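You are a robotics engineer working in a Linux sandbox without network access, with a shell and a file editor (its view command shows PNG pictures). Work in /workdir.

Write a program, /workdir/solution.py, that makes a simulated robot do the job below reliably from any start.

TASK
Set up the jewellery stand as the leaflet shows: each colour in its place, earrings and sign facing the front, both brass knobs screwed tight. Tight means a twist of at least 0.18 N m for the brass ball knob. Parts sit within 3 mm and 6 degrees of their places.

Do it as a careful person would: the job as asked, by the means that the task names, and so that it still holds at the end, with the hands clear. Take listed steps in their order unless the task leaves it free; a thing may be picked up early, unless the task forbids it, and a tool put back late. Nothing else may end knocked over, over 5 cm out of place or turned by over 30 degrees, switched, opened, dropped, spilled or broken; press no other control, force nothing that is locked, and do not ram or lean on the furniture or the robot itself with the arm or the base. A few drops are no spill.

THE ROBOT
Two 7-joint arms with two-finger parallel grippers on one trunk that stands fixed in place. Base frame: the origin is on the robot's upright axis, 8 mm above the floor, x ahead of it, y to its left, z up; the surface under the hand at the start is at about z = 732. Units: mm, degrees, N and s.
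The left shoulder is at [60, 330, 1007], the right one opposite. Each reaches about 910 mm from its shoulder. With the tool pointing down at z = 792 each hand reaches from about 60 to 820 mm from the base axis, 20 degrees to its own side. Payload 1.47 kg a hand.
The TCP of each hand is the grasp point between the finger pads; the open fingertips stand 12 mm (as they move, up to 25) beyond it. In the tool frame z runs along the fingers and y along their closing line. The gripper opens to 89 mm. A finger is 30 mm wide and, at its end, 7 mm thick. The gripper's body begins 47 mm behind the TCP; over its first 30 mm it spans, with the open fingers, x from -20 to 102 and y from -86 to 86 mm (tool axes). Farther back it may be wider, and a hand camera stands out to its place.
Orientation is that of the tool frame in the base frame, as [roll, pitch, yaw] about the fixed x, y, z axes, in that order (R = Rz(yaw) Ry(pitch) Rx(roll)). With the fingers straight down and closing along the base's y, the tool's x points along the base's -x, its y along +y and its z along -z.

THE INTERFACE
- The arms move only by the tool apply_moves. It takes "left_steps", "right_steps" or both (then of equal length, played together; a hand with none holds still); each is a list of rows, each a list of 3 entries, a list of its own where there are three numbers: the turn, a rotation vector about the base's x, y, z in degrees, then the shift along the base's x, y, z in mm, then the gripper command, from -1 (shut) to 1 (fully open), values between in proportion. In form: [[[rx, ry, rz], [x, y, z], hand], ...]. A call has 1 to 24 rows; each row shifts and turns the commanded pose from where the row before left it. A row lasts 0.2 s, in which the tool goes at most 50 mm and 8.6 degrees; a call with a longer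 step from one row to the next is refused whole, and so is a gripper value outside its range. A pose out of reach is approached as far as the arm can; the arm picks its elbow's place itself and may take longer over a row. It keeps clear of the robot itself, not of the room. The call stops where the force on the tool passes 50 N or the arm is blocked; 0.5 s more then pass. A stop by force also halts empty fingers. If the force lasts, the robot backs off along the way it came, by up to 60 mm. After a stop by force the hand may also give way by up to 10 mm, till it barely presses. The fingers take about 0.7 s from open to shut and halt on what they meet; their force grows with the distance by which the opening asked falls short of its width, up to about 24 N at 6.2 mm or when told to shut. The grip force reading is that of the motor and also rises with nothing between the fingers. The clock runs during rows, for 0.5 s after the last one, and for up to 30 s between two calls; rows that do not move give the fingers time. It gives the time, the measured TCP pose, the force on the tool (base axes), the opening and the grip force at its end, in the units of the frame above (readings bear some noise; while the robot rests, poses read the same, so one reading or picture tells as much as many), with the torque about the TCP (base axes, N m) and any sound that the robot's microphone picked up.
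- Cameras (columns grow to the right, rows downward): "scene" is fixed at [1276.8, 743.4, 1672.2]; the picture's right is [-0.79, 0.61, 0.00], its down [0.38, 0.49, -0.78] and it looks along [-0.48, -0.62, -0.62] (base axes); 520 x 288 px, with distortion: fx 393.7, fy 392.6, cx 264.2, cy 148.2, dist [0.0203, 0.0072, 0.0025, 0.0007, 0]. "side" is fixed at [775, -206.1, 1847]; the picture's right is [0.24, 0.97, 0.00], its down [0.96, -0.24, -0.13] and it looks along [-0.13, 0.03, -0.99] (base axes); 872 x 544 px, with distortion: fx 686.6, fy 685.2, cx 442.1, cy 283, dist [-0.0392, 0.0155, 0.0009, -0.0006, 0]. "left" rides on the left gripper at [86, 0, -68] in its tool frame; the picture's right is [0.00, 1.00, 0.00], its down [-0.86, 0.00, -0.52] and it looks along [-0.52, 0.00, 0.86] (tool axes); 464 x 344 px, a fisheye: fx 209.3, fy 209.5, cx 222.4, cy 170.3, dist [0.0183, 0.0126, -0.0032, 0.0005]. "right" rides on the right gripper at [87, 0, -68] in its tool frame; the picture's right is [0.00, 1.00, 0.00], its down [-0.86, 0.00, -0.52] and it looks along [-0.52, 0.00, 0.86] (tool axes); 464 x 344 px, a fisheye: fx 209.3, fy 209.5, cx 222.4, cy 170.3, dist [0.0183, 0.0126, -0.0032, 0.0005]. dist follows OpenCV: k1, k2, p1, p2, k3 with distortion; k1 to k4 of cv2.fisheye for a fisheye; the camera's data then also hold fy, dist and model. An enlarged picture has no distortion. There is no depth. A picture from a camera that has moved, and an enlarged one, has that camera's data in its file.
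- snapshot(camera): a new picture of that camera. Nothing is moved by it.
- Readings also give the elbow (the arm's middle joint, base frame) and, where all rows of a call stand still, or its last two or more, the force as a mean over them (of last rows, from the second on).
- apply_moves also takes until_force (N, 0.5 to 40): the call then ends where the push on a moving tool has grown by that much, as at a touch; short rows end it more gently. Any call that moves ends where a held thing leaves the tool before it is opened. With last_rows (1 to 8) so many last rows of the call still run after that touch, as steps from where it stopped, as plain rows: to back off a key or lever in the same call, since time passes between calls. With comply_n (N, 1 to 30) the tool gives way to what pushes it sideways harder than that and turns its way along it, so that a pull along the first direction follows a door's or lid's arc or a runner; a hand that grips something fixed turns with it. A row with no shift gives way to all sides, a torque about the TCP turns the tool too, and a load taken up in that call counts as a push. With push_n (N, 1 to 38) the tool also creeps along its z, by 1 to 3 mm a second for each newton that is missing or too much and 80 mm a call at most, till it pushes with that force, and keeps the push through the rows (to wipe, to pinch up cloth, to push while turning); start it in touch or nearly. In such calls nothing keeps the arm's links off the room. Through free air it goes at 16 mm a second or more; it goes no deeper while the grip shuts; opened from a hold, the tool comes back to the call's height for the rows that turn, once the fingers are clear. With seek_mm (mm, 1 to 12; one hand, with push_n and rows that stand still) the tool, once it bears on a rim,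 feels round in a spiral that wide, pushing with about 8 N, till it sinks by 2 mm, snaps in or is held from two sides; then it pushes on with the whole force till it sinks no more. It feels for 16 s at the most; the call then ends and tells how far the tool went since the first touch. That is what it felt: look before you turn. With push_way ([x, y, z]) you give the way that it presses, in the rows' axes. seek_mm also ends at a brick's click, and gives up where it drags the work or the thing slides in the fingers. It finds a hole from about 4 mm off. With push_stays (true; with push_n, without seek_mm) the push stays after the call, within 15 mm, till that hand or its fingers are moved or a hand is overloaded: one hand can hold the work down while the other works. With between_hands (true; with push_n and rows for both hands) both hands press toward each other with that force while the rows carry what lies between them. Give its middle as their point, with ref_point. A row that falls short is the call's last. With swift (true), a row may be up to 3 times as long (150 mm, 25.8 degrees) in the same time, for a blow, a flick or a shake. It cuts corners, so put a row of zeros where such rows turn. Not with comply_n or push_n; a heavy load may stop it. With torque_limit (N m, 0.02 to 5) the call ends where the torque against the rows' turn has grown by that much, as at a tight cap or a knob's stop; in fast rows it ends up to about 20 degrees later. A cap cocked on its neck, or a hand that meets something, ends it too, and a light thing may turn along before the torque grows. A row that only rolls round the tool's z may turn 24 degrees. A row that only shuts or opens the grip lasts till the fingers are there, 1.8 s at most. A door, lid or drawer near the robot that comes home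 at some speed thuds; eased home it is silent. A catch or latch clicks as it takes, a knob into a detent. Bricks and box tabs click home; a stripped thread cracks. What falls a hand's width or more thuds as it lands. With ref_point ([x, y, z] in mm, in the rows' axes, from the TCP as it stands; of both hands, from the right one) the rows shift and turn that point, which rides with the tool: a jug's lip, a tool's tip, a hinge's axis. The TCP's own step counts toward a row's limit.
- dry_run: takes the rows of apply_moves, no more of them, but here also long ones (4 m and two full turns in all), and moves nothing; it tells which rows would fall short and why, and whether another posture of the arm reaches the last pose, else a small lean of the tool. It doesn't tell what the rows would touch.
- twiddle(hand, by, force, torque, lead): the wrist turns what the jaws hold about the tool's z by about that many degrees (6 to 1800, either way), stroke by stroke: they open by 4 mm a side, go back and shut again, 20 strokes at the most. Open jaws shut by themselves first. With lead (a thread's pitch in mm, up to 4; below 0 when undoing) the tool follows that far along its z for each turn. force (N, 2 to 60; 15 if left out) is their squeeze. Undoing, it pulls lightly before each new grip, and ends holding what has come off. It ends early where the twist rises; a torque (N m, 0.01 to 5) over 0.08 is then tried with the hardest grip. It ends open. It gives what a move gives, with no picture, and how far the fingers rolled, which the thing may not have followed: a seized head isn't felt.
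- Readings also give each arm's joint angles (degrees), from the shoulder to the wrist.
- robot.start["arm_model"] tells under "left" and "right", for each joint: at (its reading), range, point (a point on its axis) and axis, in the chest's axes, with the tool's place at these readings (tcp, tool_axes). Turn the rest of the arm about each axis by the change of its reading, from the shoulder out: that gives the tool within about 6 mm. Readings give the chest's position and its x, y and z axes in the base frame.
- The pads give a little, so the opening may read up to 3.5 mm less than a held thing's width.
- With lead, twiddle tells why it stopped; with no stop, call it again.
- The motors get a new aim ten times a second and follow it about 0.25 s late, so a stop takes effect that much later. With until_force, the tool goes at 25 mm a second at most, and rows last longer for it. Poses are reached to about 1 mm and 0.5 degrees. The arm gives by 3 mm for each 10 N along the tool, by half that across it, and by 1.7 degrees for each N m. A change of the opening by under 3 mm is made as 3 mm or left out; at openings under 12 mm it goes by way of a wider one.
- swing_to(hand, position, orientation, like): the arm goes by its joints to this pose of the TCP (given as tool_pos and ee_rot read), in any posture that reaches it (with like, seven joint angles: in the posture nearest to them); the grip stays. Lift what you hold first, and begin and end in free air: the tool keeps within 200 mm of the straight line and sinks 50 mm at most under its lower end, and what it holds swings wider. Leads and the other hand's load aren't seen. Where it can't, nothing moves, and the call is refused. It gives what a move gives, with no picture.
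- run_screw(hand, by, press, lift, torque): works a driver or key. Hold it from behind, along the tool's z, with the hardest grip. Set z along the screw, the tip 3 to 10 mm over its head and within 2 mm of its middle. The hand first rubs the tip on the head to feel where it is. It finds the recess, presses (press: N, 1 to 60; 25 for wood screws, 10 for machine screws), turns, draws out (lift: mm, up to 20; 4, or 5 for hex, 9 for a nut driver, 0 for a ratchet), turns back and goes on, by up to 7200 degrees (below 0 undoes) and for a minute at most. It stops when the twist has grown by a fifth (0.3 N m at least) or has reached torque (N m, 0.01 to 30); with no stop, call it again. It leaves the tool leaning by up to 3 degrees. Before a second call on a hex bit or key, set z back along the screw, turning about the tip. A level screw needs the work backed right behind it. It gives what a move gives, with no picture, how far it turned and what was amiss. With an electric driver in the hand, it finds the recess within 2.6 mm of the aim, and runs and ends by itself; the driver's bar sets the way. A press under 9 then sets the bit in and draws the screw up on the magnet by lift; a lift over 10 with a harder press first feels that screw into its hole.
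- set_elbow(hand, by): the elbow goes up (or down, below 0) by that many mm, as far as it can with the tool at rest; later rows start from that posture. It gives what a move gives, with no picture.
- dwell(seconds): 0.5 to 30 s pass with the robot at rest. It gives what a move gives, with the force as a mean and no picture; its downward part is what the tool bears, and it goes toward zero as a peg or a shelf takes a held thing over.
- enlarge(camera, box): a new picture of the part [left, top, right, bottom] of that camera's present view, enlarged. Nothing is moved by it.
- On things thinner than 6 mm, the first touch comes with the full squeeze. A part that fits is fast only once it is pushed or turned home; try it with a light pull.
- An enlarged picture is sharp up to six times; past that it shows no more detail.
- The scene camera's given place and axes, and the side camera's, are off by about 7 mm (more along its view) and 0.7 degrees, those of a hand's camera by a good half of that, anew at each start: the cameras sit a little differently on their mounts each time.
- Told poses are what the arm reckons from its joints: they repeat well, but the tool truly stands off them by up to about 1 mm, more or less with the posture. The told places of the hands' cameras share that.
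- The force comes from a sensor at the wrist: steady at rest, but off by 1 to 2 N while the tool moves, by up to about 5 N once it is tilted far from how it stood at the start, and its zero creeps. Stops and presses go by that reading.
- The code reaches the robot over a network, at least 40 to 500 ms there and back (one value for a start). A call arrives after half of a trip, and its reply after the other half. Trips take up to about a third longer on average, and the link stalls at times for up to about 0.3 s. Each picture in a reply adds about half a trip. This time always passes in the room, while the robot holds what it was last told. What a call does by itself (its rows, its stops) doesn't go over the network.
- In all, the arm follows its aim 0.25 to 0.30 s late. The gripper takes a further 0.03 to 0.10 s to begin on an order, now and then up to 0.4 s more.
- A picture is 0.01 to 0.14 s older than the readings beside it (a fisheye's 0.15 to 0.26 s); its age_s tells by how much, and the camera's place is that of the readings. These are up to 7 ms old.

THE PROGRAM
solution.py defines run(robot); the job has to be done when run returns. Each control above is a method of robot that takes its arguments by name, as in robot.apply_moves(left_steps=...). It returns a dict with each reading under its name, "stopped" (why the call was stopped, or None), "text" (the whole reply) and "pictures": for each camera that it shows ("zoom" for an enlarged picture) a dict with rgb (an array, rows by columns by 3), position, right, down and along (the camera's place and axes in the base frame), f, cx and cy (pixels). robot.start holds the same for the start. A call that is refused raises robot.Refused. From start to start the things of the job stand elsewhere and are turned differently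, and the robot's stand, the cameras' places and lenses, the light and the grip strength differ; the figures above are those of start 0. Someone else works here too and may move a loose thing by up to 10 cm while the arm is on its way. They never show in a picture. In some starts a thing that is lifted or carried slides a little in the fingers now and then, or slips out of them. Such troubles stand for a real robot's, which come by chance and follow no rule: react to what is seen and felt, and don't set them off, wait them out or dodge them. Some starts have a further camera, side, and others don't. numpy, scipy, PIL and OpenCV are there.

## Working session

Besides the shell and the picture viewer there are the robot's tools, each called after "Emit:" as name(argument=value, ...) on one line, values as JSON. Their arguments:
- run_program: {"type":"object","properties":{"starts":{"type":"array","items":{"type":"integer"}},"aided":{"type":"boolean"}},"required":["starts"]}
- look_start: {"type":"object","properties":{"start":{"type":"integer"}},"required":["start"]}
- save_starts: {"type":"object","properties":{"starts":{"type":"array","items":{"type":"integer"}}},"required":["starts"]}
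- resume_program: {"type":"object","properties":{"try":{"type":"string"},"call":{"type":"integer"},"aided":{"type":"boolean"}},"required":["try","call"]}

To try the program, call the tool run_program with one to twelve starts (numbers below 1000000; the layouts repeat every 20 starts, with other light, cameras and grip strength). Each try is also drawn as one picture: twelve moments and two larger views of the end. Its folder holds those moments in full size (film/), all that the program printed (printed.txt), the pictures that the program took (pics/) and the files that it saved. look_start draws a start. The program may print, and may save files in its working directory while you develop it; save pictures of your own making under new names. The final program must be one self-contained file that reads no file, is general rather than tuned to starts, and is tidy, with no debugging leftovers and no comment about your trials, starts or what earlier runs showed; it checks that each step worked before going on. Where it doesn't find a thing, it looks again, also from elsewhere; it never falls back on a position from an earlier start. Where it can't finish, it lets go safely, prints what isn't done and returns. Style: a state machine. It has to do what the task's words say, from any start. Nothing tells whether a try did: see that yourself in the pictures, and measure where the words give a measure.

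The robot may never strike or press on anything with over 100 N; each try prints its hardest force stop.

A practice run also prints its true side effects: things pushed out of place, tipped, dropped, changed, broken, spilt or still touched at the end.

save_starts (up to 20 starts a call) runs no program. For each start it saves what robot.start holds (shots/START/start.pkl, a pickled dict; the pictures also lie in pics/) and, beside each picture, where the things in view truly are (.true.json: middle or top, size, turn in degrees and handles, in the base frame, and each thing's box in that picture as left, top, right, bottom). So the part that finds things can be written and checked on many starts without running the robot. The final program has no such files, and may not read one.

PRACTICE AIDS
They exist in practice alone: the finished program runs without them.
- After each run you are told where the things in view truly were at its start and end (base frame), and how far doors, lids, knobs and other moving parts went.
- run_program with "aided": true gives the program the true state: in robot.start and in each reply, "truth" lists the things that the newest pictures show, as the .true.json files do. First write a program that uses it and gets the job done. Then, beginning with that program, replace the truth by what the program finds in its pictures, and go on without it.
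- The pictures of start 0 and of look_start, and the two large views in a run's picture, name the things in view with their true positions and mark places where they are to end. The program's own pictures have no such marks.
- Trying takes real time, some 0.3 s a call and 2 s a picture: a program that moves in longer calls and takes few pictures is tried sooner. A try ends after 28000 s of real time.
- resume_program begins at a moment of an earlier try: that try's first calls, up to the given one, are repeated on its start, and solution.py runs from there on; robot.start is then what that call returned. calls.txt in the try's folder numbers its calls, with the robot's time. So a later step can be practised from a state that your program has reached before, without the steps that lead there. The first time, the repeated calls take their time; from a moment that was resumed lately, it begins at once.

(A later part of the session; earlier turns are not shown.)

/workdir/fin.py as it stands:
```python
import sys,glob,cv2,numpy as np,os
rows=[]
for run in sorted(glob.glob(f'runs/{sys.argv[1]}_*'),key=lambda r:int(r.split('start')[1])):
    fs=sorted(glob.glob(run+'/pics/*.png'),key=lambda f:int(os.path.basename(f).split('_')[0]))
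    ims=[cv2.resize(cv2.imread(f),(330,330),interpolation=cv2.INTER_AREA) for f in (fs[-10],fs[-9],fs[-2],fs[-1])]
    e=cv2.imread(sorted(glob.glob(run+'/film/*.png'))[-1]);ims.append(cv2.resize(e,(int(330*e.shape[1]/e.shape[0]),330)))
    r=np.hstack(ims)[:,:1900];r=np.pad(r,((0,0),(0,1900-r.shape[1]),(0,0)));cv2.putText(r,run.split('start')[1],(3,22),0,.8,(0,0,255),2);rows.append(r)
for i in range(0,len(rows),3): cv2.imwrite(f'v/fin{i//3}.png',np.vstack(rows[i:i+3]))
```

View /workdir/v/a.png

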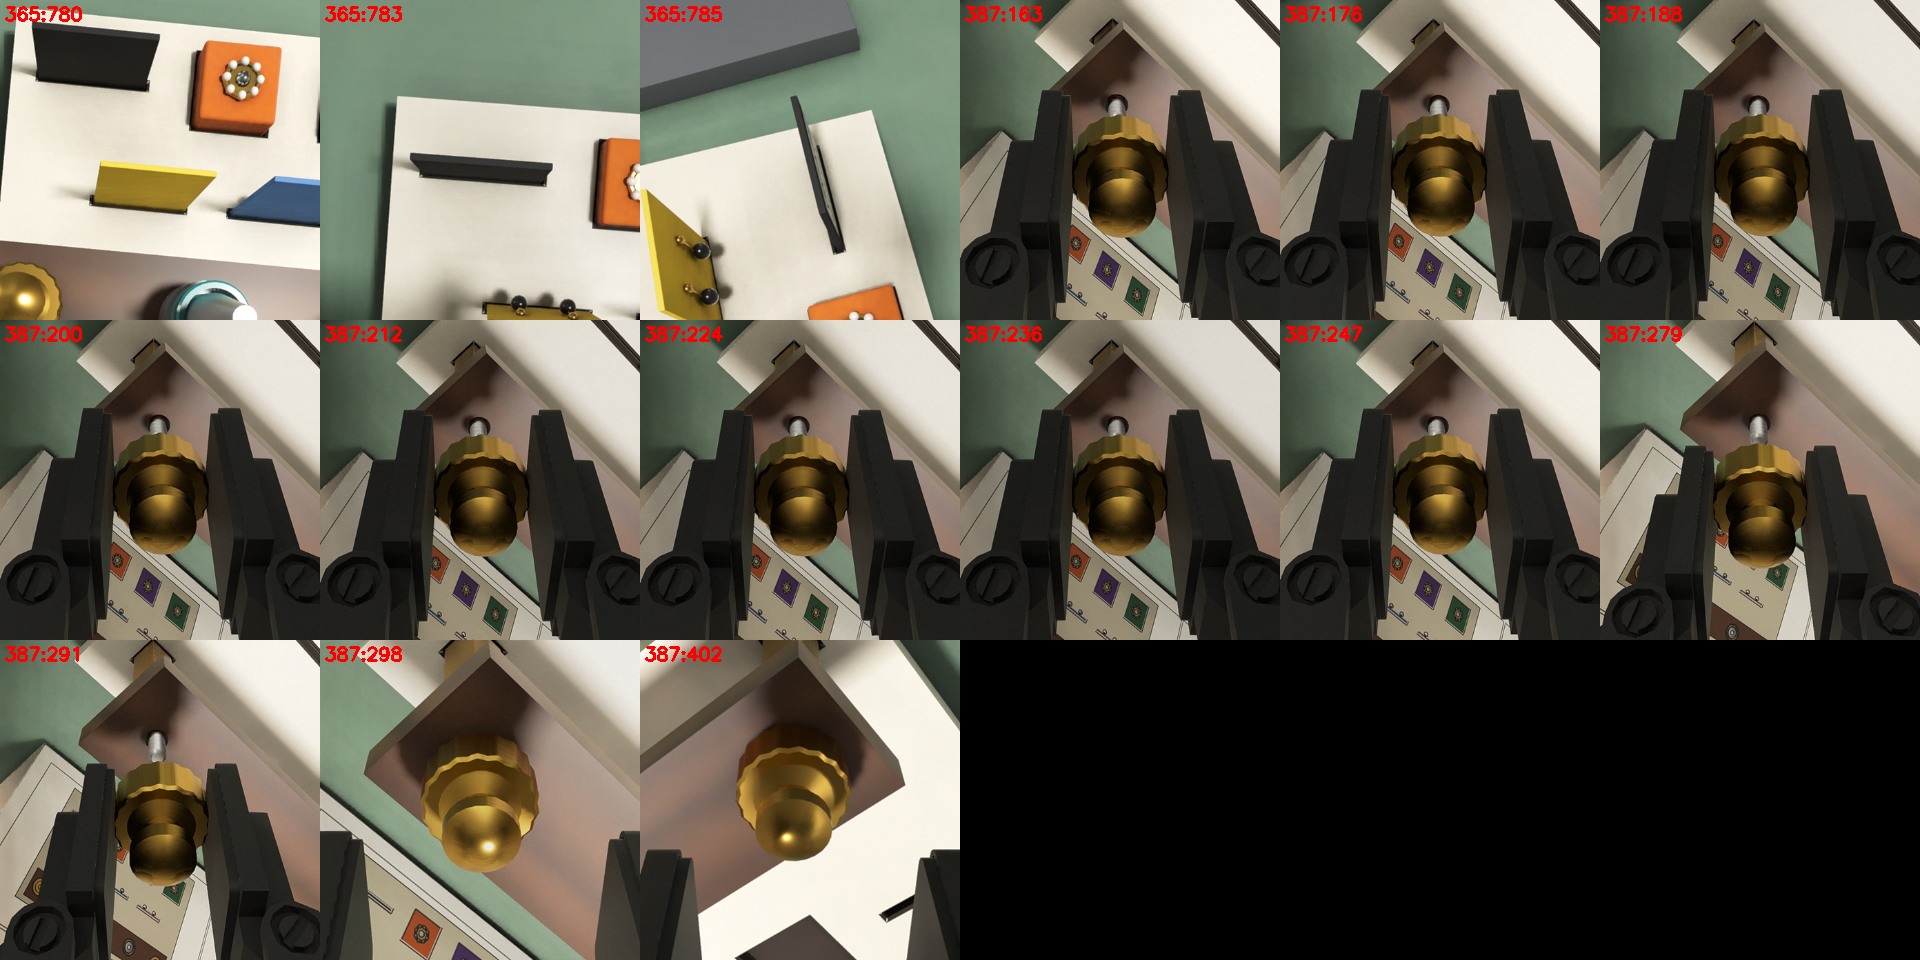

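Emit:
run_program(starts=[389,390])

```text
start 389: the program ran to its end; ended at 1869 s after 813 calls; force stops 0; side effects: none; picture: runs/070_start389/film.png
truly, at the start (base frame, mm): cream display plinth middle [676.0, -119.0, 754.0], turned 81.0 degrees; square brass post middle [577.0, -541.0, 800.0], turned 80.0 degrees; square brass post middle [586.0, -482.0, 800.0], turned 80.0 degrees; walnut bridge middle [723.0, -449.0, 772.0], turned 80.0 degrees; grey ring cone middle [494.0, -451.0, 752.0], turned -124.0 degrees; wide gold ring middle [751.0, 182.0, 762.0], turned 80.0 degrees; pink earring card middle [712.0, 326.0, 779.0], turned 80.0 degrees; green brooch pad middle [832.0, 217.0, 769.0], turned 80.0 degrees; grey ring cone middle [605.0, -369.0, 775.0], turned 80.0 degrees; wide red ring middle [743.0, 230.0, 762.0], turned 49.0 degrees; blue earring card middle [683.0, 153.0, 779.0], turned 80.0 degrees; purple brooch pad middle [846.0, 301.0, 769.0], turned 80.0 degrees; grey ring cone middle [565.0, -321.0, 768.0], turned 64.0 degrees; wide teal ring middle [743.0, 131.0, 762.0], turned 80.0 degrees; yellow earring card middle [697.0, 240.0, 779.0], turned 80.0 degrees; orange brooch pad middle [818.0, 133.0, 769.0], turned 80.0 degrees
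truly, at the end (base frame, mm): cream display plinth middle [676.0, -119.0, 754.0], turned 81.0 degrees; square brass post middle [592.0, -229.0, 806.0], turned 79.0 degrees; square brass post middle [630.0, 12.0, 806.0], turned 79.0 degrees; walnut bridge middle [612.0, -108.0, 844.0], turned 81.0 degrees; grey ring cone middle [602.0, -169.0, 867.0], turned 5.0 degrees; wide gold ring middle [602.0, -169.0, 865.0], turned 67.0 degrees; pink earring card middle [665.0, -193.0, 785.0], turned 81.0 degrees; green brooch pad middle [719.0, -237.0, 771.0], turned -99.0 degrees; grey ring cone middle [621.0, -46.0, 867.0], turned 105.0 degrees; wide red ring middle [613.0, -108.0, 865.0], turned 20.0 degrees; blue earring card middle [676.0, -119.0, 785.0], turned 81.0 degrees; purple brooch pad middle [729.0, -167.0, 771.0], turned -99.0 degrees; grey ring cone middle [612.0, -107.0, 867.0], turned 95.0 degrees; wide teal ring middle [622.0, -47.0, 865.0], turned 58.0 degrees; yellow earring card middle [688.0, -45.0, 785.0], turned 81.0 degrees; orange brooch pad middle [741.0, -98.0, 771.0], turned 81.0 degrees
knob 2: tightened with 0.27 N m
knob 1: tightened with 0.27 N m
The stand is set up.

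start 390: the program ran to its end; ended at 1755 s after 845 calls; force stops 0; side effects: none; picture: runs/070_start390/film.png
truly, at the start (base frame, mm): cream display plinth middle [670.0, -35.0, 744.0], turned 94.0 degrees; square brass post middle [621.0, -499.0, 790.0], turned 94.0 degrees; square brass post middle [617.0, -439.0, 790.0], turned 94.0 degrees; walnut bridge middle [741.0, -376.0, 762.0], turned 94.0 degrees; grey ring cone middle [562.0, -363.0, 758.0], turned -176.0 degrees; wide gold ring middle [623.0, 245.0, 752.0], turned 94.0 degrees; pink earring card middle [551.0, 376.0, 769.0], turned 94.0 degrees; green brooch pad middle [704.0, 300.0, 759.0], turned 105.0 degrees; grey ring cone middle [609.0, -325.0, 765.0], turned 94.0 degrees; wide red ring middle [598.0, 310.0, 752.0], turned 27.0 degrees; blue earring card middle [563.0, 200.0, 769.0], turned 94.0 degrees; purple brooch pad middle [687.0, 382.0, 759.0], turned 94.0 degrees; grey ring cone middle [560.0, -224.0, 758.0], turned 102.0 degrees; wide teal ring middle [608.0, 191.0, 752.0], turned 97.0 degrees; yellow earring card middle [557.0, 288.0, 769.0], turned 94.0 degrees; orange brooch pad middle [699.0, 213.0, 759.0], turned 94.0 degrees
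truly, at the end (base frame, mm): cream display plinth middle [670.0, -35.0, 744.0], turned 94.0 degrees; square brass post middle [596.0, 83.0, 796.0], turned 92.0 degrees; square brass post middle [612.0, -161.0, 796.0], turned 91.0 degrees; walnut bridge middle [604.0, -40.0, 834.0], turned 94.0 degrees; grey ring cone middle [609.0, -102.0, 857.0], turned -161.0 degrees; wide gold ring middle [610.0, -102.0, 855.0], turned 61.0 degrees; pink earring card middle [675.0, -110.0, 775.0], turned 94.0 degrees; green brooch pad middle [738.0, -140.0, 761.0], turned 94.0 degrees; grey ring cone middle [604.0, -40.0, 857.0], turned 130.0 degrees; wide red ring middle [605.0, -40.0, 855.0], turned -31.0 degrees; blue earring card middle [670.0, -35.0, 775.0], turned 94.0 degrees; purple brooch pad middle [732.0, -70.0, 761.0], turned 4.0 degrees; grey ring cone middle [600.0, 22.0, 857.0], turned 150.0 degrees; wide teal ring middle [600.0, 23.0, 855.0], turned 84.0 degrees; yellow earring card middle [665.0, 40.0, 775.0], turned 94.0 degrees; orange brooch pad middle [728.0, -1.0, 761.0], turned 94.0 degrees
knob 2: tightened with 0.27 N m
knob 1: tightened with 0.28 N m
The stand is set up.
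```

```bash
cd /workdir && diff solution.py final_067.py && echo "unchanged"; wc -l solution.py; awk 'length>120' solution.py | wc -l; sed -n 1,32p solution.py; echo ---; grep -n -i "pickle\|imwrite\|imread\|np.save\|np.load\|truth\|debug\|todo\|trial\|sleep\|[^.]open(" solution.py; echo ---; grep -n "print(" solution.py; python3 -m pyflakes solution.py 2>&1 | head
```

```text
unchanged
2684 solution.py
0
"""Sets up the jewellery stand as its leaflet shows.

Things are found by fitting their shapes to the pictures of the hand cameras. A state machine (Job) then fills the
stand's places in order: posts, bridge, knobs, cones, rings, earring cards, pads and sign. It looks at each part before
and after moving it, and goes on from a fresh look whenever a step has not worked out.
"""

import collections
import copy
import enum
import functools
import itertools
from dataclasses import dataclass, field

import cv2
import numpy as np
from scipy.optimize import minimize
from scipy.spatial import ConvexHull
from scipy.spatial.transform import Rotation

# ---------------------------------------------------------------------------
# Geometry. Poses are 4 x 4 matrices; lengths are in mm, angles in degrees.
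# ---------------------------------------------------------------------------

X, Y, Z = np.eye(3)
inverse = np.linalg.inv


def unit(v):
    v = np.asarray(v, float)
    return v / np.maximum(np.linalg.norm(v, axis=-1, keepdims=True), 1e-12)

---
1458:    def open(self, width):
---
2328:                print(f"{self.step}: {setback}")
2640:        print(f"{self.step}: tightened with {most:.2f} N m")
2677:                print(f"Getting clear: {setback}")
2680:        print("Not done: " + ", ".join(waiting) if waiting else "The stand is set up.")
python3.13: No module named pyflakes
```

```bash
cd /workdir && rm -f v/fin0.png v/fin1.png; python3 fin.py 070 2>&1 | tail -1; cat <<'E' | python3 chk.py
389 676 -119 81 592 -229 630 12 612 -108 602 -169 602 -169 665 -193 719 -237 621 -46 613 -108 676 -119 729 -167 612 -107 622 -47 688 -45 741 -98
390 670 -35 94 596 83 612 -161 604 -40 609 -102 610 -102 675 -110 738 -140 604 -40 605 -40 670 -35 732 -70 600 22 600 23 665 40 728 -1
E
grep -h "tightened" runs/0{67,68,69,70}_start*/printed.txt | awk '{print $5}' | sort -n | sed -n '1p;$p;$='; grep -v "tightened\|set up" runs/0{67,68,69,70}_start*/printed.txt | sed 's/runs.0.._start//; s/.printed.txt//'
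```

```text
389 {'post': 0.3, 'bridge': 1.4, 'cone': 2.1, 'card': 0.7, 'pad': 1.3, 'ring': 2.3} ring-cone 1.4 bridge [1.1 0.9]
390 {'post': 1.0, 'bridge': 0.4, 'cone': 0.8, 'card': 0.3, 'pad': 1.0, 'ring': 1.6} ring-cone 1.0 bridge [-0.2 -0.4]
0.26
0.40
40
372:ring 1: the gold ring has slipped out of the fingers
372:pad 2: the purple pad has slipped out of the fingers
374:bridge 1: the walnut bridge is taking many moves
374:ring 3: the teal ring is no longer where it was
375:cone 3: no grip takes the grey cone to its place for now
375:ring 1: no grip takes the gold ring to its place for now
375:card 1: the pink card has slipped out of the fingers
376:knob 2: the gold knob has slipped out of the fingers
376:ring 2: the red ring has slipped out of the fingers
376:card 3: the yellow card has slipped out of the fingers
360:post 2: the plinth is no longer where it was
360:card 2: the blue card is no longer where it was
361:post 2: the gold post has slipped out of the fingers
361:post 2: the gold post is no longer where it was
361:post 2: the gold post is taking many moves
362:card 1: no grip takes the pink card to its place for now
377:post 2: the gold post does not come up freely
377:bridge 1: the walnut bridge is taking many moves
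363:bridge 1: the walnut bridge is taking many moves
364:knob 1: the gold knob is no longer where it was
387:knob 2: the gold knob does not go into its place
388:knob 2: the gold knob is no longer where it was
391:cone 1: the grey cone is taking many moves
```

View /workdir/v/fin0.png

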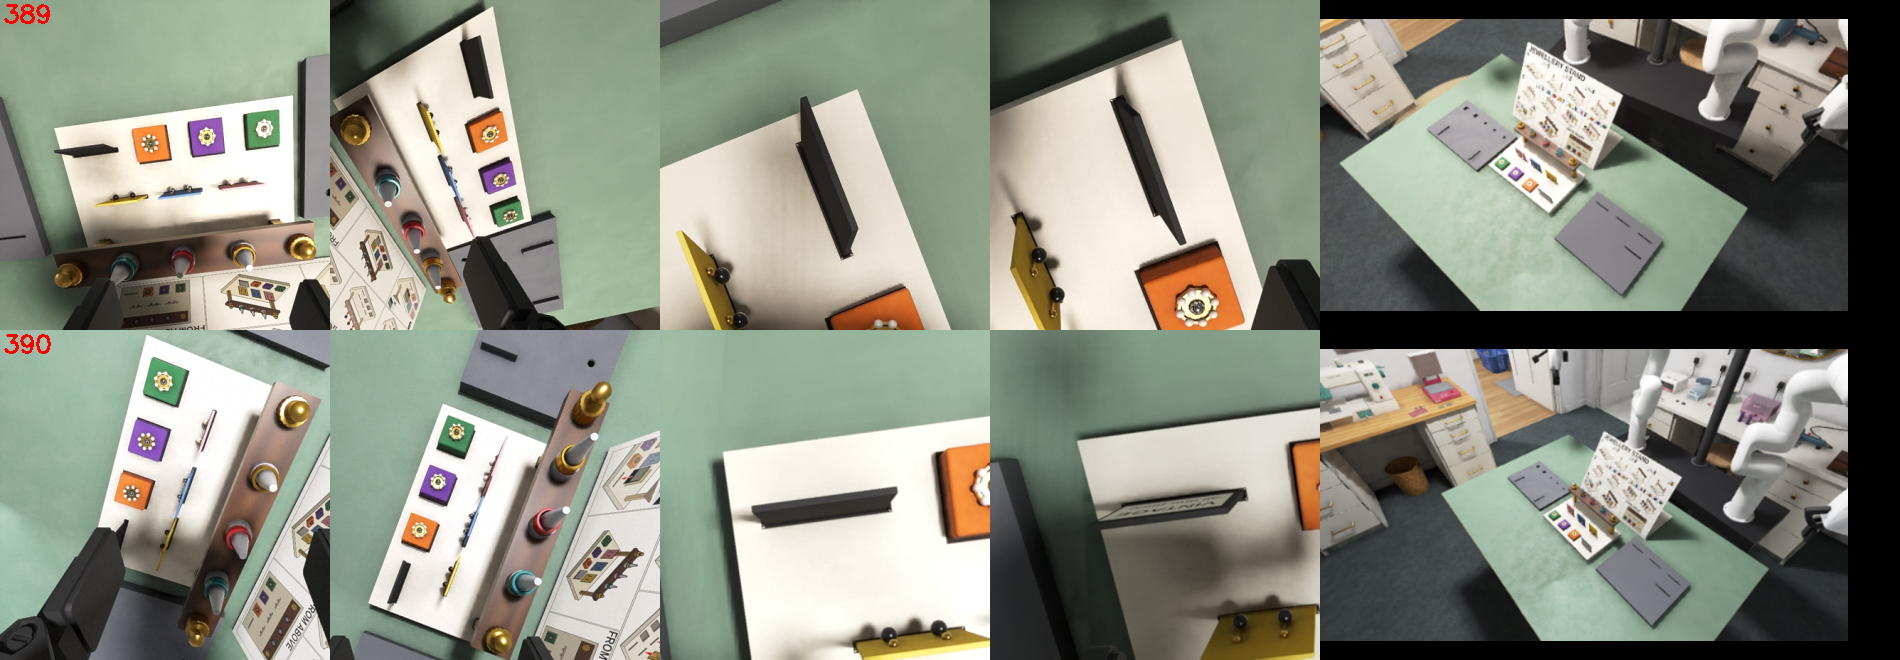

